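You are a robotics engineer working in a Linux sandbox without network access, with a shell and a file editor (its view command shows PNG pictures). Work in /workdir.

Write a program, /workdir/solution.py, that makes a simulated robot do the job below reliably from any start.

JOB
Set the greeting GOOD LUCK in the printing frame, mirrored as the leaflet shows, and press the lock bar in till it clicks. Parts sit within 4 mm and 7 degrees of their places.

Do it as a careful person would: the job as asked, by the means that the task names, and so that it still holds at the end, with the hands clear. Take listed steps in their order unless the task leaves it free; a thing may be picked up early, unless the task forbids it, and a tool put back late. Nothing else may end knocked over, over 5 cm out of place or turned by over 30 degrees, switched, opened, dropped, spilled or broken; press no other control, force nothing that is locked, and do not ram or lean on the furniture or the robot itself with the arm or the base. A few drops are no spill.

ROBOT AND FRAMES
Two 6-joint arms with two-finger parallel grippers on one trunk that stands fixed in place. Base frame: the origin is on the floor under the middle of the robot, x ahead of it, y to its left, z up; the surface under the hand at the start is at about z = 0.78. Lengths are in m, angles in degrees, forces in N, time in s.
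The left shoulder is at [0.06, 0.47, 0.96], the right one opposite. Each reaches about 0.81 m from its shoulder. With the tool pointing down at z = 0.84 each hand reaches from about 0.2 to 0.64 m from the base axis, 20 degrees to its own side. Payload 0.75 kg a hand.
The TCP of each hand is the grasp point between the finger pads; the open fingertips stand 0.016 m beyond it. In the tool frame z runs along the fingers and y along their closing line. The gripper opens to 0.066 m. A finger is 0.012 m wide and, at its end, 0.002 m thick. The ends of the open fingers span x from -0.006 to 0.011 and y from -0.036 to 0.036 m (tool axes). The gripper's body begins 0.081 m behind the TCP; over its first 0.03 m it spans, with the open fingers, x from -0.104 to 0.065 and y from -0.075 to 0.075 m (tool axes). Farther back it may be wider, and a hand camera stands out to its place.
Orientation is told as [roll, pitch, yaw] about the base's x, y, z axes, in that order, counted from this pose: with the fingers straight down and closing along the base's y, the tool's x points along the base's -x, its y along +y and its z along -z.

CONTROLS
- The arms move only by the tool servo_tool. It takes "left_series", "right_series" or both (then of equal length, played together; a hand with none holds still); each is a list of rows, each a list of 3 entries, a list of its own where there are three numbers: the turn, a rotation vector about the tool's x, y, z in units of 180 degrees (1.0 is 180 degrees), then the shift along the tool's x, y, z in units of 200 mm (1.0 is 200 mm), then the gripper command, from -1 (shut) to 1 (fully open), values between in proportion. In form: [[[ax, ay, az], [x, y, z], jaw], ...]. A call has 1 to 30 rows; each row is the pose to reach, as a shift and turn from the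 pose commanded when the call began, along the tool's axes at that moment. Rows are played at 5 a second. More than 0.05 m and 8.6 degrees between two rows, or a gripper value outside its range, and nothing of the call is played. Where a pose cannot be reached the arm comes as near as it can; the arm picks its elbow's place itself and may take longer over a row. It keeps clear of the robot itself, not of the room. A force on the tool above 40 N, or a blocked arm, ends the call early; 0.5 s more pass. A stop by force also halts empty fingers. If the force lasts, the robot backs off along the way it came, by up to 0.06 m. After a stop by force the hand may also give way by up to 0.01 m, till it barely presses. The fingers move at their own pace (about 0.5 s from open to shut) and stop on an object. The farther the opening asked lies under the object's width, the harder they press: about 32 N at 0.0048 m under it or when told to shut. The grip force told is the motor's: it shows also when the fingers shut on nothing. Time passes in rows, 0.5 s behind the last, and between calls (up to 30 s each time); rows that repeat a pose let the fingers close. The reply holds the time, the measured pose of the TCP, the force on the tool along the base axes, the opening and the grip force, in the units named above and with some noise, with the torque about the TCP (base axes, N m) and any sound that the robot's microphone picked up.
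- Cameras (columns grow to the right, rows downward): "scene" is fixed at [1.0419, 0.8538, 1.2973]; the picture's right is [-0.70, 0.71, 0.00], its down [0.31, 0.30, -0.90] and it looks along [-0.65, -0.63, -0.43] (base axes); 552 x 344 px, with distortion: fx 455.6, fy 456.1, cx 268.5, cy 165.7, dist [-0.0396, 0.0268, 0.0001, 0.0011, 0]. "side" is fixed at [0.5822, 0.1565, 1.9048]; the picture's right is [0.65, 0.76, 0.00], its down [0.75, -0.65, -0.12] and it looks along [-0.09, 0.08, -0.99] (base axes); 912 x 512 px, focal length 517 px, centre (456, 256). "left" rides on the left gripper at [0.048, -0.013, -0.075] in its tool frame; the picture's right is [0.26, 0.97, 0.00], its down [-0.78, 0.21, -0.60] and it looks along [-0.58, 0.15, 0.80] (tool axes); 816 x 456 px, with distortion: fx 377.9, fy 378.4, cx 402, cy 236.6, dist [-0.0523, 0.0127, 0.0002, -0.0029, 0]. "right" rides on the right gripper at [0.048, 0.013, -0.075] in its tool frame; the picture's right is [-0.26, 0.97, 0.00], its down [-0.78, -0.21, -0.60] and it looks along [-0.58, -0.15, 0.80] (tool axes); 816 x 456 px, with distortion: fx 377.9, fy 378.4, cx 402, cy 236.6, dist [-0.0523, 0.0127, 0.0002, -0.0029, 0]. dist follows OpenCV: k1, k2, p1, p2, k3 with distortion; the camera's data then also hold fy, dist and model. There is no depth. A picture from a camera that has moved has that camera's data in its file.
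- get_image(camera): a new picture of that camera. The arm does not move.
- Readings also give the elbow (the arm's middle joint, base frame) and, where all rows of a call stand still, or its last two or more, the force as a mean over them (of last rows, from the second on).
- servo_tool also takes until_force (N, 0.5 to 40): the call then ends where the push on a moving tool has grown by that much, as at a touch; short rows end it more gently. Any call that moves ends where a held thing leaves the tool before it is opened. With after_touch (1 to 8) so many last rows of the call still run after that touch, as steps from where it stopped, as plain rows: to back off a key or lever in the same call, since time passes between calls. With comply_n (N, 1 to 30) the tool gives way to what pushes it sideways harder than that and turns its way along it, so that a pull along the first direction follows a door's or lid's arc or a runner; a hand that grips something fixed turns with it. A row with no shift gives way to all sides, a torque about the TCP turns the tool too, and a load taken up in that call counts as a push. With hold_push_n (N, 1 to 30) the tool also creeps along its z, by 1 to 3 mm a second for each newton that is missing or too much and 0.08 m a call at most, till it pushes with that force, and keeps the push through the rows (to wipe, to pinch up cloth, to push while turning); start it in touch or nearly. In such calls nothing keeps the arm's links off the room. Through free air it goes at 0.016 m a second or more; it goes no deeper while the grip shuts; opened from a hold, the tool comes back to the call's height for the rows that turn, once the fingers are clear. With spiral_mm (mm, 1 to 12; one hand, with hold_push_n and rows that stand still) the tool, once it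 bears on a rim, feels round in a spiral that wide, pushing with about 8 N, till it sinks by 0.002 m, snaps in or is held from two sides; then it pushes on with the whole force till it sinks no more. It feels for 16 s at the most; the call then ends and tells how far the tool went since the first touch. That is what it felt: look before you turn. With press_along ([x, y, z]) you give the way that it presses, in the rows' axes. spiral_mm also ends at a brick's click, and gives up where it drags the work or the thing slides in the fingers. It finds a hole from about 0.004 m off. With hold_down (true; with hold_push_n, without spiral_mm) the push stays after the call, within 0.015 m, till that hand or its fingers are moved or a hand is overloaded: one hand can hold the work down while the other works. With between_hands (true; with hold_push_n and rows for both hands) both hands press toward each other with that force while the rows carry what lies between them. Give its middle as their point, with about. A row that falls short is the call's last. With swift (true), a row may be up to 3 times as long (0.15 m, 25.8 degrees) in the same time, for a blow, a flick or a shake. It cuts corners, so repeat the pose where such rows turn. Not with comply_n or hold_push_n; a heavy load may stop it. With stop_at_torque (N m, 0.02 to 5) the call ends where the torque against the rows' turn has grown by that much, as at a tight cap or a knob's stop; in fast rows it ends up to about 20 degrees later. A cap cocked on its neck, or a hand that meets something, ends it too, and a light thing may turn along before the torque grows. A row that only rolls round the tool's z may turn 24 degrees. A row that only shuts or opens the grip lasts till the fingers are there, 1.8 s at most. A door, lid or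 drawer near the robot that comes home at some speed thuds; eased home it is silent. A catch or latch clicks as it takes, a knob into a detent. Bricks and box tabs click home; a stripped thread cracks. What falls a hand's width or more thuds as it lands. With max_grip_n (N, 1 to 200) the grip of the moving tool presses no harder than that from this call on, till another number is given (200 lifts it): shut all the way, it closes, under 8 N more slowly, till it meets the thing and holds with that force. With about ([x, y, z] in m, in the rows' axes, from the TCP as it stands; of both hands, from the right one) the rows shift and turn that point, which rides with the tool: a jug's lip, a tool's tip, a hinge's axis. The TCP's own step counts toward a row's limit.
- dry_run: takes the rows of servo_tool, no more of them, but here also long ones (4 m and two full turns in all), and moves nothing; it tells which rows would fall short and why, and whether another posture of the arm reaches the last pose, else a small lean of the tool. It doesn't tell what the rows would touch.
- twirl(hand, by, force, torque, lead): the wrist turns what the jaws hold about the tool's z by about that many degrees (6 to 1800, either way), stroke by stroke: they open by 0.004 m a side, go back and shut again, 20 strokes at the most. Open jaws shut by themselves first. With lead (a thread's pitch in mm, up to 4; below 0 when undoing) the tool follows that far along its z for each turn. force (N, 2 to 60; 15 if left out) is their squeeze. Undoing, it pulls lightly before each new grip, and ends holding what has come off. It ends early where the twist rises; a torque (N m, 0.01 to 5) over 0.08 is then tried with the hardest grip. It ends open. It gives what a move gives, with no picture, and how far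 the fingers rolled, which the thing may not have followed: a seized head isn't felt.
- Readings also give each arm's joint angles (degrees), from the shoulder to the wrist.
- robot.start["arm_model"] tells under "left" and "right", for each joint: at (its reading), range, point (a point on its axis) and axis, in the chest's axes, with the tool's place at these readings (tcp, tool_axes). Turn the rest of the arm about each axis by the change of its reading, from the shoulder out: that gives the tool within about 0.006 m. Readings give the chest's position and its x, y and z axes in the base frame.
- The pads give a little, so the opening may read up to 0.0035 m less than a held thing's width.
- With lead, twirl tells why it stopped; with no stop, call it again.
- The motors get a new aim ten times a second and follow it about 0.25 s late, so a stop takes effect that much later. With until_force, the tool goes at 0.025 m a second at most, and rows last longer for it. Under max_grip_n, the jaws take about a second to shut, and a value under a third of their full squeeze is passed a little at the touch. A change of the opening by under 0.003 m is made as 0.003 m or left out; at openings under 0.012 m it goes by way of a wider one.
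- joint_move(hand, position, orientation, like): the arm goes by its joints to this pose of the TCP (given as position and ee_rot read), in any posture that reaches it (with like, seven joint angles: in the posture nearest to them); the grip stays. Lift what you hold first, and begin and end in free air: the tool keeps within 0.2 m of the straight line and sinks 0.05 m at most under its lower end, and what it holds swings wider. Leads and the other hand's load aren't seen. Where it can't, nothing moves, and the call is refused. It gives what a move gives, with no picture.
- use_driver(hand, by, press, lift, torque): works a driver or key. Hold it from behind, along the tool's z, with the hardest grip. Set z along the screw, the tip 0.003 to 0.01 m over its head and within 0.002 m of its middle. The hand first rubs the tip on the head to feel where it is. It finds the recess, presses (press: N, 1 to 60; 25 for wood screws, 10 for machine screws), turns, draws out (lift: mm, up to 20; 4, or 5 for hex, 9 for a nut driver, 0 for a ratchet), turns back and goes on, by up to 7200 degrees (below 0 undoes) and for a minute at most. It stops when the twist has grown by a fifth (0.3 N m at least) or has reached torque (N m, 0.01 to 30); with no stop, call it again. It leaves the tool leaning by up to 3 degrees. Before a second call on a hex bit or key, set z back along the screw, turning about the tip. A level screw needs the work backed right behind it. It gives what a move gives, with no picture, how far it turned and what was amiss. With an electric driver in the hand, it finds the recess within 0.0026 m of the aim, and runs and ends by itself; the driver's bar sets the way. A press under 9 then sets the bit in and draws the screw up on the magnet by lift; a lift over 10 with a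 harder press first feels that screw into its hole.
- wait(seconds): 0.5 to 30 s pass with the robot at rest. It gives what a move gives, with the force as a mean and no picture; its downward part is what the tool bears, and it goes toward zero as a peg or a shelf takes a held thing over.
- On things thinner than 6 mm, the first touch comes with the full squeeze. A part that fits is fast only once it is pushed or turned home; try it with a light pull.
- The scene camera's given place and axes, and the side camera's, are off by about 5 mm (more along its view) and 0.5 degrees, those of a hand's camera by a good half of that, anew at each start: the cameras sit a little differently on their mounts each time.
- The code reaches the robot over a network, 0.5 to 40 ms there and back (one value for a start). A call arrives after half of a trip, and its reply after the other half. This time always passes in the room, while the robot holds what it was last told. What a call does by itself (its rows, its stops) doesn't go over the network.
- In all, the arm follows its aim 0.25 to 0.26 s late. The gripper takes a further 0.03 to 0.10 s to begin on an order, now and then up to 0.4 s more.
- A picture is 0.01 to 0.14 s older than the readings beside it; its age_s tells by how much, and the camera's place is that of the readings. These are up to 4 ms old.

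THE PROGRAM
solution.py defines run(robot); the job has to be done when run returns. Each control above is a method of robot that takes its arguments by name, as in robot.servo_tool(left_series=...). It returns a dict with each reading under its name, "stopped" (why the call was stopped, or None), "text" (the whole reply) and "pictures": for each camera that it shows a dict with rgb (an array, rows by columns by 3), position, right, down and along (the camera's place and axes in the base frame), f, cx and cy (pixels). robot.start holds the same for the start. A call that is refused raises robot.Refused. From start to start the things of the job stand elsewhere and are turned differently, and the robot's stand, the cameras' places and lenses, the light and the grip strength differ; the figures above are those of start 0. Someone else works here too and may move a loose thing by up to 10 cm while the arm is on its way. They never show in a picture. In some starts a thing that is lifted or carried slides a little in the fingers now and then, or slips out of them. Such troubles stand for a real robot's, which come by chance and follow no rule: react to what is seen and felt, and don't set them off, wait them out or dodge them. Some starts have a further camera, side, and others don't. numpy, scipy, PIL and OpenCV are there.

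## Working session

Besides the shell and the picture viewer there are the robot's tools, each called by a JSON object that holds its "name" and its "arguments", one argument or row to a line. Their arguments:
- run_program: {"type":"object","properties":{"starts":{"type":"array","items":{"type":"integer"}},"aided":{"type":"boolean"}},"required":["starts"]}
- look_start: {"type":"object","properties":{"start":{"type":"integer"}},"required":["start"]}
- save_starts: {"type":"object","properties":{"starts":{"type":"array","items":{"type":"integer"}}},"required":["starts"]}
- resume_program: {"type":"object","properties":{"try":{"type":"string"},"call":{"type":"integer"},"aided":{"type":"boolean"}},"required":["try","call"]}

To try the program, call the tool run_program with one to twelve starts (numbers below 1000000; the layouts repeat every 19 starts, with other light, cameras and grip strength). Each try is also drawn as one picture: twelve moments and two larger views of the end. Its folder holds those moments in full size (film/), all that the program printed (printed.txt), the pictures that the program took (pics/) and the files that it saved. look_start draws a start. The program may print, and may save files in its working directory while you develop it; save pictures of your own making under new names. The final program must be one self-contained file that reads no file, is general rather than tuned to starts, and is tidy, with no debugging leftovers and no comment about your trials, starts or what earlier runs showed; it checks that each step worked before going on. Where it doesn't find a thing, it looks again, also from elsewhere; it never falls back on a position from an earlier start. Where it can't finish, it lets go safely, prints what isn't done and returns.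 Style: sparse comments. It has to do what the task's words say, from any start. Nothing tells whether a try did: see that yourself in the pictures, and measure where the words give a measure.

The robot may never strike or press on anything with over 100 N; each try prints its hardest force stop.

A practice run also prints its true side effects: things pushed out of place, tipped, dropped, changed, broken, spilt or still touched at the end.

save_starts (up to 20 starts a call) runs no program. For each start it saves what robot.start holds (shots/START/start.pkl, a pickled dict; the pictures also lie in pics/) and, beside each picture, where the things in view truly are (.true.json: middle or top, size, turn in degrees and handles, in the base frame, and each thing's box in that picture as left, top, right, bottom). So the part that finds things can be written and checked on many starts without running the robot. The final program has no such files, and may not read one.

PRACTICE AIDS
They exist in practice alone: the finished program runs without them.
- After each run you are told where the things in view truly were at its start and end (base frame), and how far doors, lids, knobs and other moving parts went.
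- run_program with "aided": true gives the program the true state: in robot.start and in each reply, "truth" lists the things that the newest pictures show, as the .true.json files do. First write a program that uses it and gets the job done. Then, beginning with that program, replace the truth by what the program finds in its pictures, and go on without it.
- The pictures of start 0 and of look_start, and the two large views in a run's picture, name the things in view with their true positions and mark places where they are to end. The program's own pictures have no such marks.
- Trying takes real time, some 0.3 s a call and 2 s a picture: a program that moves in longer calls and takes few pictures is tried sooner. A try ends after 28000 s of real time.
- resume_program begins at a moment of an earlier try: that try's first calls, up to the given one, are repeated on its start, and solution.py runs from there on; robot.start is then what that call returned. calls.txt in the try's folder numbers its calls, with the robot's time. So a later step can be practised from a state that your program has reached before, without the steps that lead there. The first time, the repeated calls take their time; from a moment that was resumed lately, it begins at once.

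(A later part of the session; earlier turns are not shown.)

{"name": "run_program", "arguments": {
  "starts": [150,151,152,153,154,155,156,157,158,159,160,161]
}}

```text
start 150: the program ran to its end; ended at 984 s after 453 calls; force stops 0; side effects: none; picture: runs/028_start150/film.png
truly, at the start (base frame, m): printing frame middle [0.43, -0.059, 0.797], turned -89.0 degrees; letter g block middle [0.304, -0.208, 0.801], turned -78.0 degrees; letter o block middle [0.481, -0.148, 0.801], turned -155.0 degrees; letter o block middle [0.518, 0.189, 0.791], turned 89.0 degrees; letter d block middle [0.427, 0.054, 0.801], turned 1.0 degrees; letter l block middle [0.473, 0.142, 0.801], turned -173.0 degrees; letter u block middle [0.367, 0.029, 0.801], turned 51.0 degrees; letter c block middle [0.49, 0.098, 0.801], turned -104.0 degrees; letter k block middle [0.512, 0.048, 0.798], turned 140.0 degrees; spacer bar middle [0.322, 0.0, 0.797], turned -87.0 degrees; lock bar middle [0.401, -0.186, 0.798], turned 37.0 degrees; letter q block middle [0.332, 0.091, 0.801], turned -97.0 degrees; letter t block middle [0.396, 0.093, 0.801], turned -82.0 degrees; letter p block middle [0.468, -0.272, 0.801], turned -87.0 degrees; project board middle [0.395, -0.06, 0.784], turned -89.0 degrees; card offcut middle [0.616, 0.087, 0.783], its own corners [[0.628, 0.131, 0.783], [0.572, 0.075, 0.783], [0.604, 0.043, 0.783], [0.66, 0.1, 0.783]], 100% lying open
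truly, at the end (base frame, m): printing frame middle [0.431, -0.06, 0.797], turned -89.0 degrees; letter g block middle [0.462, -0.093, 0.806], turned -89.0 degrees; letter o block middle [0.461, -0.07, 0.806], turned 91.0 degrees; letter o block middle [0.461, -0.047, 0.806], turned 91.0 degrees; letter d block middle [0.46, -0.025, 0.806], turned -89.0 degrees; letter l block middle [0.421, -0.096, 0.806], turned -89.0 degrees; letter u block middle [0.42, -0.074, 0.806], turned -89.0 degrees; letter c block middle [0.419, -0.051, 0.806], turned -89.0 degrees; letter k block middle [0.419, -0.028, 0.806], turned -89.0 degrees; spacer bar middle [0.44, -0.059, 0.802], turned -89.0 degrees; lock bar middle [0.397, -0.061, 0.805], turned -89.0 degrees; leaflet middle [0.416, 0.462, 0.913], turned -87.0 degrees; letter p block middle [0.468, -0.272, 0.801], turned -87.0 degrees; letter q block middle [0.332, 0.091, 0.801], turned -97.0 degrees
GOOD LUCK is set and the lock has clicked.
cpu 171 calls 454 pics 113 1 ['the G is not where it was']

start 151: the program ran to its end; ended at 749 s after 373 calls; force stops 0; side effects: none; picture: runs/028_start151/film.png
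truly, at the start (base frame, m): printing frame middle [0.396, 0.089, 0.797], turned 173.0 degrees; letter g block middle [0.269, -0.097, 0.801], turned -49.0 degrees; letter o block middle [0.452, -0.012, 0.801], turned 16.0 degrees; letter o block middle [0.401, 0.266, 0.801], turned 58.0 degrees; letter d block middle [0.374, 0.192, 0.801], turned -4.0 degrees; letter l block middle [0.485, 0.279, 0.793], turned -79.0 degrees; letter u block middle [0.415, 0.313, 0.801], turned -86.0 degrees; letter c block middle [0.326, 0.344, 0.801], turned -5.0 degrees; letter k block middle [0.254, -0.044, 0.801], turned -59.0 degrees; spacer bar middle [0.268, 0.17, 0.797], turned 79.0 degrees; lock bar middle [0.339, -0.164, 0.796], turned 81.0 degrees; letter p block middle [0.415, -0.113, 0.801], turned -88.0 degrees; letter q block middle [0.287, 0.253, 0.801], turned -98.0 degrees; letter t block middle [0.351, 0.253, 0.801], turned -83.0 degrees; project board middle [0.347, 0.1, 0.784], turned -90.0 degrees; paper towel middle [0.62, -0.104, 0.784], its own corners [[0.525, -0.026, 0.785], [0.512, -0.163, 0.784], [0.716, -0.182, 0.785], [0.729, -0.045, 0.787]], 100% lying open
truly, at the end (base frame, m): printing frame middle [0.396, 0.088, 0.797], turned 173.0 degrees; letter g block middle [0.358, 0.062, 0.806], turned 173.0 degrees; letter o block middle [0.404, 0.057, 0.806], turned -7.0 degrees; letter o block middle [0.381, 0.06, 0.806], turned 173.0 degrees; letter d block middle [0.426, 0.054, 0.806], turned 173.0 degrees; letter l block middle [0.361, 0.104, 0.806], turned 173.0 degrees; letter u block middle [0.383, 0.101, 0.806], turned 173.0 degrees; letter c block middle [0.405, 0.099, 0.806], turned 173.0 degrees; letter k block middle [0.429, 0.096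, 0.806], turned 173.0 degrees; spacer bar middle [0.395, 0.079, 0.802], turned -7.0 degrees; lock bar middle [0.4, 0.122, 0.805], turned -6.0 degrees; letter q block middle [0.287, 0.253, 0.801], turned -98.0 degrees; leaflet middle [0.377, 0.599, 0.913], turned -93.0 degrees; letter t block middle [0.351, 0.253, 0.801], turned -83.0 degrees
GOOD LUCK is set and the lock has clicked.
cpu 126 calls 374 pics 88 0 []

start 152: the program ran to its end; ended at 704 s after 346 calls; force stops 0; side effects: none; picture: runs/028_start152/film.png
truly, at the start (base frame, m): printing frame middle [0.382, 0.0, 0.797], turned -90.0 degrees; letter g block middle [0.265, -0.238, 0.801], turned 112.0 degrees; letter o block middle [0.364, -0.151, 0.801], turned 165.0 degrees; letter o block middle [0.266, 0.006, 0.801], turned 129.0 degrees; letter d block middle [0.486, 0.024, 0.791], turned 0.0 degrees; letter l block middle [0.278, 0.08, 0.801], turned -152.0 degrees; letter u block middle [0.366, 0.117, 0.801], turned -89.0 degrees; letter c block middle [0.344, 0.232, 0.801], turned 72.0 degrees; letter k block middle [0.277, -0.111, 0.801], turned -147.0 degrees; spacer bar middle [0.473, 0.104, 0.788], turned 93.0 degrees; lock bar middle [0.462, -0.092, 0.797], turned 178.0 degrees; letter t block middle [0.351, 0.153, 0.801], turned -83.0 degrees; letter q block middle [0.287, 0.153, 0.801], turned -98.0 degrees; project board middle [0.347, 0.0, 0.784], turned -90.0 degrees; letter p block middle [0.415, -0.213, 0.801], turned -88.0 degrees; card offcut middle [0.566, 0.137, 0.783], its own corners [[0.578, 0.181, 0.783], [0.522, 0.125, 0.783], [0.554, 0.093, 0.783], [0.61, 0.15, 0.783]], 100% lying open
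truly, at the end (base frame, m): printing frame middle [0.385, -0.003, 0.797], turned -89.0 degrees; letter g block middle [0.416, -0.037, 0.806], turned -90.0 degrees; letter o block middle [0.415, -0.014, 0.806], turned -90.0 degrees; letter o block middle [0.415, 0.009, 0.806], turned 90.0 degrees; letter d block middle [0.415, 0.032, 0.806], turned -90.0 degrees; letter l block middle [0.374, -0.038, 0.806], turned -89.0 degrees; letter u block middle [0.374, -0.017, 0.806], turned -89.0 degrees; letter c block middle [0.374, 0.006, 0.806], turned -90.0 degrees; letter k block middle [0.374, 0.03, 0.806], turned -90.0 degrees; spacer bar middle [0.395, -0.003, 0.802], turned 90.0 degrees; lock bar middle [0.351, -0.003, 0.805], turned 90.0 degrees; leaflet middle [0.352, 0.508, 0.913], turned -93.0 degrees; letter q block middle [0.287, 0.153, 0.801], turned -98.0 degrees; letter t block middle [0.351, 0.153, 0.801], turned -83.0 degrees; letter p block middle [0.415, -0.213, 0.801], turned -88.0 degrees
GOOD LUCK is set and the lock has clicked.
cpu 109 calls 347 pics 86 0 []

start 153: the program ran to its end; ended at 857 s after 400 calls; force stops 0; side effects: none; picture: runs/028_start153/film.png
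truly, at the start (base frame, m): printing frame middle [0.432, 0.0, 0.797], turned -90.0 degrees; letter g block middle [0.518, -0.166, 0.797], turned 122.0 degrees; letter o block middle [0.313, 0.01, 0.801], turned -39.0 degrees; letter o block middle [0.38, 0.215, 0.801], turned 51.0 degrees; letter d block middle [0.486, -0.282, 0.791], turned -75.0 degrees; letter l block middle [0.327, 0.278, 0.79], turned 64.0 degrees; letter u block middle [0.449, 0.149, 0.801], turned 67.0 degrees; letter c block middle [0.311, 0.069, 0.801], turned -16.0 degrees; letter k block middle [0.314, -0.089, 0.801], turned -42.0 degrees; spacer bar middle [0.355, 0.112, 0.797], turned -3.0 degrees; lock bar middle [0.422, -0.096, 0.798], turned -1.0 degrees; letter q block middle [0.337, 0.153, 0.801], turned -98.0 degrees; letter t block middle [0.401, 0.153, 0.801], turned -83.0 degrees; project board middle [0.397, 0.0, 0.784], turned -90.0 degrees; card offcut middle [0.616, 0.137, 0.783], its own corners [[0.628, 0.181, 0.783], [0.572, 0.125, 0.783], [0.604, 0.093, 0.783], [0.66, 0.15, 0.783]], 100% lying open; letter p block middle [0.465, -0.213, 0.801], turned -88.0 degrees
truly, at the end (base frame, m): printing frame middle [0.441, -0.006, 0.797], turned -92.0 degrees; letter g block middle [0.47, -0.042, 0.806], turned -92.0 degrees; letter o block middle [0.471, -0.019, 0.806], turned -92.0 degrees; letter o block middle [0.472, 0.005, 0.806], turned -92.0 degrees; letter d block middle [0.473, 0.027, 0.806], turned -92.0 degrees; letter l block middle [0.429, -0.041, 0.806], turned -92.0 degrees; letter u block middle [0.429, -0.02, 0.806], turned -92.0 degrees; letter c block middle [0.43, 0.003, 0.806], turned -92.0 degrees; letter k block middle [0.431, 0.026, 0.806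], turned -92.0 degrees; spacer bar middle [0.451, -0.007, 0.802], turned 88.0 degrees; lock bar middle [0.408, -0.005, 0.805], turned 88.0 degrees; leaflet middle [0.431, 0.528, 0.913], turned -91.0 degrees; letter q block middle [0.337, 0.153, 0.801], turned -98.0 degrees; letter t block middle [0.401, 0.153, 0.801], turned -83.0 degrees; letter p block middle [0.465, -0.213, 0.801], turned -88.0 degrees
GOOD LUCK is set and the lock has clicked.
cpu 146 calls 401 pics 99 1 ['the U is not where it was']

start 154: the program ran to its end; ended at 962 s after 456 calls; force stops 0; side effects: none; picture: runs/028_start154/film.png
truly, at the start (base frame, m): printing frame middle [0.475, -0.008, 0.797], turned 113.0 degrees; letter g block middle [0.583, -0.124, 0.793], turned 103.0 degrees; letter o block middle [0.538, 0.112, 0.801], turned 107.0 degrees; letter o block middle [0.412, 0.147, 0.801], turned -107.0 degrees; letter d block middle [0.463, -0.132, 0.801], turned 86.0 degrees; letter l block middle [0.496, 0.122, 0.801], turned -101.0 degrees; letter u block middle [0.47, 0.251, 0.801], turned 120.0 degrees; letter c block middle [0.563, 0.253, 0.797], turned 134.0 degrees; letter k block middle [0.373, -0.014, 0.801], turned -71.0 degrees; spacer bar middle [0.369, 0.099, 0.797], turned -88.0 degrees; lock bar middle [0.433, -0.177, 0.798], turned 168.0 degrees; letter q block middle [0.382, 0.19, 0.801], turned -98.0 degrees; letter t block middle [0.446, 0.19, 0.801], turned -83.0 degrees; letter p block middle [0.508, -0.176, 0.801], turned -88.0 degrees; project board middle [0.441, 0.037, 0.784], turned -90.0 degrees; card offcut middle [0.666, 0.187, 0.783], its own corners [[0.678, 0.231, 0.783], [0.622, 0.175, 0.783], [0.654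, 0.143, 0.783], [0.71, 0.2, 0.783]], 100% lying open
truly, at the end (base frame, m): printing frame middle [0.449, -0.045, 0.797], turned 90.0 degrees; letter g block middle [0.419, -0.01, 0.806], turned 90.0 degrees; letter o block middle [0.419, -0.056, 0.806], turned 90.0 degrees; letter o block middle [0.419, -0.033, 0.806], turned -90.0 degrees; letter d block middle [0.419, -0.079, 0.806], turned 90.0 degrees; letter l block middle [0.461, -0.009, 0.806], turned 90.0 degrees; letter u block middle [0.461, -0.031, 0.806], turned 90.0 degrees; letter c block middle [0.46, -0.054, 0.806], turned 90.0 degrees; letter k block middle [0.46, -0.077, 0.806], turned 90.0 degrees; spacer bar middle [0.44, -0.045, 0.802], turned -90.0 degrees; lock bar middle [0.483, -0.045, 0.805], turned 90.0 degrees; leaflet middle [0.454, 0.553, 0.913], turned -84.0 degrees; letter q block middle [0.382, 0.19, 0.801], turned -98.0 degrees; letter t block middle [0.446, 0.19, 0.801], turned -83.0 degrees
truly, parts that move: spray button slides from 0 (shut) to 6 (open) mm: -0 at the start, -0 to -0 on the way, -0 at the end
GOOD LUCK is set and the lock has clicked.
cpu 154 calls 457 pics 109 1 ['something stands where the block was to ']

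start 155: the program ran to its end; ended at 934 s after 429 calls; force stops 0; side effects: none; picture: runs/028_start155/film.png
truly, at the start (base frame, m): printing frame middle [0.487, 0.032, 0.797], turned -91.0 degrees; letter g block middle [0.556, -0.056, 0.801], turned 6.0 degrees; letter o block middle [0.342, -0.139, 0.801], turned 102.0 degrees; letter o block middle [0.383, 0.24, 0.801], turned -124.0 degrees; letter d block middle [0.376, -0.02, 0.801], turned -116.0 degrees; letter l block middle [0.318, 0.164, 0.79], turned 143.0 degrees; letter u block middle [0.586, 0.026, 0.792], turned -9.0 degrees; letter c block middle [0.492, 0.247, 0.801], turned -146.0 degrees; letter k block middle [0.384, -0.143, 0.801], turned 168.0 degrees; spacer bar middle [0.381, 0.096, 0.797], turned -89.0 degrees; lock bar middle [0.433, -0.187, 0.798], turned 166.0 degrees; project board middle [0.452, 0.033, 0.784], turned -91.0 degrees; letter q block middle [0.395, 0.187, 0.801], turned -99.0 degrees; letter t block middle [0.459, 0.185, 0.801], turned -84.0 degrees; letter p block middle [0.516, -0.182, 0.801], turned -89.0 degrees; card offcut middle [0.666, 0.187, 0.783], its own corners [[0.678, 0.231, 0.783], [0.622, 0.175, 0.783], [0.654, 0.143, 0.783], [0.71, 0.2, 0.783]], 100% lying open
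truly, at the end (base frame, m): printing frame middle [0.47, 0.064, 0.797], turned -81.0 degrees; letter g block middle [0.505, 0.035, 0.806], turned -81.0 degrees; letter o block middle [0.498, 0.08, 0.806], turned 99.0 degrees; letter o block middle [0.501, 0.058, 0.806], turned 99.0 degrees; letter d block middle [0.494, 0.103, 0.806], turned -81.0 degrees; letter l block middle [0.464, 0.027, 0.806], turned -81.0 degrees; letter u block middle [0.461, 0.049, 0.806], turned -81.0 degrees; letter c block middle [0.457, 0.071, 0.806], turned -81.0 degrees; letter k block middle [0.454, 0.094, 0.806], turned -81.0 degrees; spacer bar middle [0.479, 0.066, 0.802], turned 99.0 degrees; lock bar middle [0.436, 0.059, 0.805], turned 99.0 degrees; leaflet middle [0.457, 0.536, 0.913], turned -94.0 degrees; letter q block middle [0.395, 0.187, 0.801], turned -99.0 degrees; letter t block middle [0.459, 0.185, 0.801], turned -84.0 degrees
truly, parts that move: heat tool switch slides from 0 (shut) to 12 (open) mm: -0 at the start, -0 to -0 on the way, -0 at the end
GOOD LUCK is set and the lock has clicked.
cpu 171 calls 430 pics 108 1 ['the K is not where it was']

start 156: the program ran to its end; ended at 615 s after 320 calls; force stops 0; side effects: none; picture: runs/028_start156/film.png
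truly, at the start (base frame, m): printing frame middle [0.46, 0.135, 0.797], turned -18.0 degrees; letter g block middle [0.33, -0.156, 0.801], turned 40.0 degrees; letter o block middle [0.35, -0.002, 0.801], turned 65.0 degrees; letter o block middle [0.39, 0.29, 0.801], turned 28.0 degrees; letter d block middle [0.262, -0.148, 0.801], turned -32.0 degrees; letter l block middle [0.26, 0.264, 0.801], turned 92.0 degrees; letter u block middle [0.436, 0.029, 0.801], turned -37.0 degrees; letter c block middle [0.258, 0.142, 0.801], turned 25.0 degrees; letter k block middle [0.366, -0.078, 0.801], turned -115.0 degrees; spacer bar middle [0.3, 0.196, 0.797], turned -25.0 degrees; lock bar middle [0.304, 0.091, 0.798], turned 96.0 degrees; letter t block middle [0.371, 0.244, 0.801], turned -87.0 degrees; letter q block middle [0.307, 0.249, 0.801], turned -102.0 degrees; project board middle [0.356, 0.092, 0.784], turned -94.0 degrees; letter p block middle [0.41, -0.125, 0.801], turned -92.0 degrees; card offcut middle [0.566, 0.237, 0.783], its own corners [[0.578, 0.281, 0.783], [0.522, 0.225, 0.783], [0.554, 0.193, 0.783], [0.61, 0.25, 0.783]], 100% lying open
truly, at the end (base frame, m): printing frame middle [0.435, 0.149, 0.797], turned -18.0 degrees; letter g block middle [0.477, 0.167, 0.806], turned -18.0 degrees; letter o block middle [0.433, 0.181, 0.806], turned -18.0 degrees; letter o block middle [0.455, 0.174, 0.806], turned 162.0 degrees; letter d block middle [0.411, 0.188, 0.806], turned -18.0 degrees; letter l block middle [0.465, 0.127, 0.806], turned -18.0 degrees; letter u block middle [0.444, 0.134, 0.806], turned -18.0 degrees; letter c block middle [0.423, 0.141, 0.806], turned -18.0 degrees; letter k block middle [0.4, 0.148, 0.806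], turned -18.0 degrees; spacer bar middle [0.438, 0.158, 0.802], turned -18.0 degrees; lock bar middle [0.425, 0.116, 0.805], turned -18.0 degrees; letter q block middle [0.307, 0.249, 0.801], turned -102.0 degrees; leaflet middle [0.381, 0.598, 0.913], turned -88.0 degrees; letter t block middle [0.371, 0.244, 0.801], turned -87.0 degrees
truly, parts that move: spray button slides from 0 (shut) to 6 (open) mm: -0 at the start, -0 to -0 on the way, -0 at the end
GOOD LUCK is set and the lock has clicked.
cpu 111 calls 321 pics 79 0 []

start 157: the program ran to its end; ended at 1173 s after 551 calls; force stops 0; side effects: none; picture: runs/028_start157/film.png
truly, at the start (base frame, m): printing frame middle [0.511, -0.089, 0.797], turned -48.0 degrees; letter g block middle [0.584, -0.277, 0.793], turned -80.0 degrees; letter o block middle [0.402, -0.27, 0.801], turned -119.0 degrees; letter o block middle [0.477, 0.06, 0.801], turned -175.0 degrees; letter d block middle [0.572, 0.06, 0.796], turned -119.0 degrees; letter l block middle [0.44, 0.196, 0.801], turned 94.0 degrees; letter u block middle [0.54, 0.115, 0.801], turned 121.0 degrees; letter c block middle [0.58, 0.174, 0.793], turned -109.0 degrees; letter k block middle [0.516, 0.039, 0.801], turned 85.0 degrees; spacer bar middle [0.387, -0.009, 0.797], turned 70.0 degrees; lock bar middle [0.346, -0.123, 0.798], turned -111.0 degrees; letter q block middle [0.387, 0.103, 0.801], turned -98.0 degrees; letter p block middle [0.515, -0.263, 0.801], turned -88.0 degrees; letter t block middle [0.451, 0.103, 0.801], turned -83.0 degrees; project board middle [0.447, -0.05, 0.784], turned -90.0 degrees; leaflet middle [0.448, 0.434, 0.913], turned -91.0 degrees
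truly, at the end (base frame, m): printing frame middle [0.475, -0.11, 0.797], turned -72.0 degrees; letter g block middle [0.515, -0.133, 0.806], turned -72.0 degrees; letter o block middle [0.508, -0.112, 0.806], turned 108.0 degrees; letter o block middle [0.5, -0.09, 0.806], turned -72.0 degrees; letter d block middle [0.493, -0.069, 0.806], turned -72.0 degrees; letter l block middle [0.476, -0.148, 0.806], turned -71.0 degrees; letter u block middle [0.469, -0.127, 0.806], turned -71.0 degrees; letter c block middle [0.462, -0.106, 0.806], turned -71.0 degrees; letter k block middle [0.454, -0.083, 0.806], turned -72.0 degrees; spacer bar middle [0.484, -0.107, 0.802], turned 108.0 degrees; lock bar middle [0.443, -0.121, 0.805], turned -71.0 degrees; leaflet middle [0.448, 0.434, 0.913], turned -91.0 degrees
truly, parts that move: heat tool switch slides from 0 (shut) to 12 (open) mm: -0 at the start, -0 to -0 on the way, -0 at the end
GOOD LUCK is set and the lock has clicked.
cpu 217 calls 552 pics 129 2 ['the grasp of the D failed', 'something stands where the C was to go']

start 158: the program ran to its end; ended at 722 s after 356 calls; force stops 0; side effects: none; picture: runs/028_start158/film.png
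truly, at the start (base frame, m): printing frame middle [0.413, 0.021, 0.797], turned 5.0 degrees; letter g block middle [0.474, -0.222, 0.791], turned 148.0 degrees; letter o block middle [0.305, -0.037, 0.801], turned 75.0 degrees; letter o block middle [0.408, 0.272, 0.801], turned 115.0 degrees; letter d block middle [0.468, 0.124, 0.801], turned 24.0 degrees; letter l block middle [0.298, 0.26, 0.801], turned 71.0 degrees; letter u block middle [0.421, 0.151, 0.801], turned 103.0 degrees; letter c block middle [0.359, 0.292, 0.801], turned -22.0 degrees; letter k block middle [0.472, -0.102, 0.801], turned 148.0 degrees; spacer bar middle [0.33, 0.138, 0.797], turned -68.0 degrees; lock bar middle [0.319, -0.195, 0.797], turned 139.0 degrees; letter q block middle [0.337, 0.212, 0.801], turned -98.0 degrees; letter t block middle [0.401, 0.212, 0.801], turned -83.0 degrees; project board middle [0.396, 0.059, 0.784], turned -90.0 degrees; letter p block middle [0.463, -0.155, 0.801], turned -88.0 degrees; card offcut middle [0.616, 0.187, 0.783], its own corners [[0.628, 0.231, 0.783], [0.572, 0.175, 0.783], [0.604, 0.143, 0.783], [0.66, 0.2, 0.783]], 100% lying open
truly, at the end (base frame, m): printing frame middle [0.413, 0.023, 0.797], turned 5.0 degrees; letter g block middle [0.445, 0.056, 0.806], turned 5.0 degrees; letter o block middle [0.422, 0.054, 0.806], turned -175.0 degrees; letter o block middle [0.399, 0.052, 0.806], turned 5.0 degrees; letter d block middle [0.376, 0.05, 0.806], turned 5.0 degrees; letter l block middle [0.45, 0.015, 0.806], turned 5.0 degrees; letter u block middle [0.429, 0.013, 0.806], turned 5.0 degrees; letter c block middle [0.406, 0.011, 0.806], turned 5.0 degrees; letter k block middle [0.382, 0.009, 0.806], turned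 5.0 degrees; spacer bar middle [0.413, 0.032, 0.802], turned -175.0 degrees; lock bar middle [0.416, -0.01, 0.805], turned -175.0 degrees; leaflet middle [0.414, 0.54, 0.913], turned -91.0 degrees; letter q block middle [0.337, 0.212, 0.801], turned -98.0 degrees; letter t block middle [0.401, 0.212, 0.801], turned -83.0 degrees
GOOD LUCK is set and the lock has clicked.
cpu 130 calls 357 pics 88 1 ['the K is not where it was']

start 159: the program ran to its end; ended at 637 s after 331 calls; force stops 0; side effects: none; picture: runs/028_start159/film.png
truly, at the start (base frame, m): printing frame middle [0.385, 0.056, 0.797], turned -90.0 degrees; letter g block middle [0.367, -0.055, 0.801], turned 110.0 degrees; letter o block middle [0.452, -0.096, 0.801], turned -90.0 degrees; letter o block middle [0.439, 0.156, 0.801], turned -159.0 degrees; letter d block middle [0.451, -0.034, 0.801], turned 91.0 degrees; letter l block middle [0.254, 0.28, 0.801], turned -5.0 degrees; letter u block middle [0.256, 0.166, 0.801], turned 75.0 degrees; letter c block middle [0.335, 0.302, 0.801], turned -62.0 degrees; letter k block middle [0.293, -0.141, 0.801], turned 53.0 degrees; spacer bar middle [0.458, 0.25, 0.797], turned 98.0 degrees; lock bar middle [0.29, 0.047, 0.798], turned 89.0 degrees; letter t block middle [0.353, 0.209, 0.801], turned -83.0 degrees; letter q block middle [0.289, 0.209, 0.801], turned -98.0 degrees; project board middle [0.35, 0.056, 0.784], turned -90.0 degrees; card offcut middle [0.566, 0.237, 0.783], its own corners [[0.578, 0.281, 0.783], [0.522, 0.225, 0.783], [0.554, 0.193, 0.783], [0.61, 0.25, 0.783]], 100% lying open; letter p block middle [0.419, -0.156, 0.801], turned -88.0 degrees
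truly, at the end (base frame, m): printing frame middle [0.393, 0.052, 0.797], turned -88.0 degrees; letter g block middle [0.424, 0.018, 0.806], turned -88.0 degrees; letter o block middle [0.423, 0.065, 0.806], turned -88.0 degrees; letter o block middle [0.423, 0.042, 0.806], turned 92.0 degrees; letter d block middle [0.422, 0.087, 0.806], turned -88.0 degrees; letter l block middle [0.383, 0.016, 0.806], turned -89.0 degrees; letter u block middle [0.382, 0.037, 0.806], turned -89.0 degrees; letter c block middle [0.381, 0.06, 0.806], turned -89.0 degrees; letter k block middle [0.381, 0.084, 0.806], turned -89.0 degrees; spacer bar middle [0.402, 0.052, 0.802], turned 92.0 degrees; lock bar middle [0.359, 0.051, 0.805], turned -89.0 degrees; leaflet middle [0.33, 0.592, 0.913], turned -89.0 degrees; letter q block middle [0.289, 0.209, 0.801], turned -98.0 degrees; letter t block middle [0.353, 0.209, 0.801], turned -83.0 degrees; letter p block middle [0.419, -0.156, 0.801], turned -88.0 degrees
truly, parts that move: heat tool switch slides from 0 (shut) to 12 (open) mm: -0 at the start, -0 to -0 on the way, -0 at the end
GOOD LUCK is set and the lock has clicked.
cpu 118 calls 332 pics 80 1 ['the grasp of the D failed']

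start 160: the program ran to its end; ended at 668 s after 345 calls; force stops 0; side effects: none; picture: runs/028_start160/film.png
truly, at the start (base frame, m): printing frame middle [0.513, -0.057, 0.796], turned -82.0 degrees; letter g block middle [0.414, -0.148, 0.801], turned 132.0 degrees; letter o block middle [0.522, -0.335, 0.795], turned 91.0 degrees; letter o block middle [0.435, 0.107, 0.801], turned 88.0 degrees; letter d block middle [0.38, -0.001, 0.801], turned -155.0 degrees; letter l block middle [0.42, -0.053, 0.801], turned -3.0 degrees; letter u block middle [0.431, -0.204, 0.801], turned -50.0 degrees; letter c block middle [0.477, -0.204, 0.801], turned -153.0 degrees; letter k block middle [0.353, -0.367, 0.795], turned -164.0 degrees; spacer bar middle [0.341, -0.271, 0.797], turned -92.0 degrees; lock bar middle [0.296, -0.217, 0.798], turned -76.0 degrees; letter q block middle [0.337, 0.053, 0.801], turned -98.0 degrees; letter t block middle [0.401, 0.053, 0.801], turned -83.0 degrees; project board middle [0.397, -0.1, 0.784], turned -90.0 degrees; letter p block middle [0.465, -0.313, 0.801], turned -88.0 degrees; card offcut middle [0.616, 0.037, 0.783], its own corners [[0.628, 0.081, 0.783], [0.572, 0.025, 0.783], [0.604, -0.007, 0.783], [0.66, 0.05, 0.783]], 100% lying open
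truly, at the end (base frame, m): printing frame middle [0.474, -0.075, 0.797], turned -106.0 degrees; letter g block middle [0.494, -0.116, 0.806], turned -106.0 degrees; letter o block middle [0.507, -0.072, 0.806], turned 74.0 degrees; letter o block middle [0.5, -0.094, 0.806], turned -106.0 degrees; letter d block middle [0.513, -0.051, 0.806], turned -106.0 degrees; letter l block middle [0.454, -0.106, 0.806], turned -106.0 degrees; letter u block middle [0.46, -0.086, 0.806], turned -106.0 degrees; letter c block middle [0.466, -0.064, 0.806], turned -106.0 degrees; letter k block middle [0.473, -0.041, 0.806], turned -106.0 degrees; spacer bar middle [0.484, -0.078, 0.802], turned -106.0 degrees; lock bar middle [0.442, -0.066, 0.805], turned 74.0 degrees; leaflet middle [0.402, 0.384, 0.913], turned -90.0 degrees; letter p block middle [0.465, -0.313, 0.801], turned -88.0 degrees
GOOD LUCK is set and the lock has clicked.
cpu 116 calls 346 pics 82 0 []

start 161: the program ran to its end; ended at 698 s after 340 calls; force stops 0; side effects: none; picture: runs/028_start161/film.png
truly, at the start (base frame, m): printing frame middle [0.407, 0.05, 0.797], turned -76.0 degrees; letter g block middle [0.38, -0.157, 0.801], turned 174.0 degrees; letter o block middle [0.36, 0.159, 0.801], turned 144.0 degrees; letter o block middle [0.375, 0.336, 0.801], turned 153.0 degrees; letter d block middle [0.379, -0.05, 0.801], turned -168.0 degrees; letter l block middle [0.422, 0.196, 0.801], turned -47.0 degrees; letter u block middle [0.486, 0.194, 0.792], turned 162.0 degrees; letter c block middle [0.257, 0.303, 0.801], turned -75.0 degrees; letter k block middle [0.355, -0.108, 0.801], turned -38.0 degrees; spacer bar middle [0.279, 0.161, 0.797],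 turned 12.0 degrees; lock bar middle [0.286, 0.026, 0.8], turned -91.0 degrees; letter q block middle [0.292, 0.241, 0.801], turned -96.0 degrees; letter t block middle [0.356, 0.243, 0.801], turned -81.0 degrees; project board middle [0.356, 0.09, 0.784], turned -88.0 degrees; letter p block middle [0.431, -0.121, 0.801], turned -86.0 degrees; card offcut middle [0.566, 0.237, 0.783], its own corners [[0.578, 0.281, 0.783], [0.522, 0.225, 0.783], [0.554, 0.193, 0.783], [0.61, 0.25, 0.783]], 100% lying open
truly, at the end (base frame, m): printing frame middle [0.41, 0.049, 0.797], turned -75.0 degrees; letter g block middle [0.448, 0.024, 0.806], turned -75.0 degrees; letter o block middle [0.442, 0.046, 0.806], turned -75.0 degrees; letter o block middle [0.436, 0.068, 0.806], turned -75.0 degrees; letter d block middle [0.431, 0.089, 0.806], turned -75.0 degrees; letter l block middle [0.408, 0.012, 0.806], turned -75.0 degrees; letter u block middle [0.403, 0.033, 0.806], turned -75.0 degrees; letter c block middle [0.397, 0.055, 0.806], turned -75.0 degrees; letter k block middle [0.391, 0.078, 0.806], turned -75.0 degrees; spacer bar middle [0.419, 0.051, 0.802], turned -75.0 degrees; lock bar middle [0.378, 0.041, 0.805], turned -75.0 degrees; letter q block middle [0.292, 0.241, 0.801], turned -96.0 degrees; leaflet middle [0.352, 0.626, 0.913], turned -84.0 degrees; letter t block middle [0.356, 0.243, 0.801], turned -81.0 degrees
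truly, parts that move: spray button slides from 0 (shut) to 6 (open) mm: -0 at the start, -0 to -0 on the way, -0 at the end
GOOD LUCK is set and the lock has clicked.
cpu 134 calls 341 pics 88 1 ['the lock is not where it was']
```

```bash
cd /workdir; ls; cat build.sh; wc -l src/*.py; awk 'length>120' src/*.py | head; grep -n "DBG\|debug\|TODO" src/*.py | head
```

```text
__pycache__
build.sh
dev
dump.py
dump2.py
pics
runs
shots
solution.py
src
start0
#!/bin/bash
# usage: build.sh [final | extra files]
cd /workdir
cat src/[0-9]*.py > dev/sol.py
if [ "$1" = final ]; then cp dev/sol.py solution.py; else cat dev/sol.py "$@" dev/hook.py > solution.py; fi
python3 -m py_compile solution.py && wc -l solution.py
   132 src/1_geom.py
   195 src/2_shapes.py
   285 src/3_arm.py
   336 src/4_vision.py
   379 src/5_find.py
   136 src/6_plan.py
   260 src/7_shop.py
   457 src/8_job.py
  2180 total
```

```bash
cd /workdir/dev; cat ov.sh tr.sh; ls /workdir/tries 2>/dev/null | tail -15; ls /workdir | head -50
```

```text
#!/bin/bash
# ov.sh run [from to]: overview
awk -v a=${2:-0} -v b=${3:-99999} '$1>=a && $1<=b' /workdir/runs/$1/trace.txt | grep -E 'stock|plan|TROUBLE|SHIFT' | awk '{ if ($3=="stock") {s=""; for(i=7;i<=NF;i++) if ($i ~ /^block/) s=s" "$i; print $1,"stock",$5,$6,s} else {$2=""; print} }' | sed 's/  */ /g; s/\[ /[/g; s/\.[0-9]//g; s/\. / /g; s/plan [0-9]*s //; s/axis /a/; s/lean //' | cut -c1-130
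#!/bin/bash
# tr.sh run from to [width]
awk -v a=$2 -v b=$3 '$1>=a && $1<=b' /workdir/runs/$1/trace.txt | grep -v STEP | sed 's/look [0-9.]*s drift \[[^]]*\]/L/; s/  */ /g; s/\[ /[/g; s/\. / /g; s/\.\]/]/g' | cut -c1-${4:-170}
__pycache__
build.sh
dev
dump.py
dump2.py
pics
runs
shots
solution.py
src
start0
```

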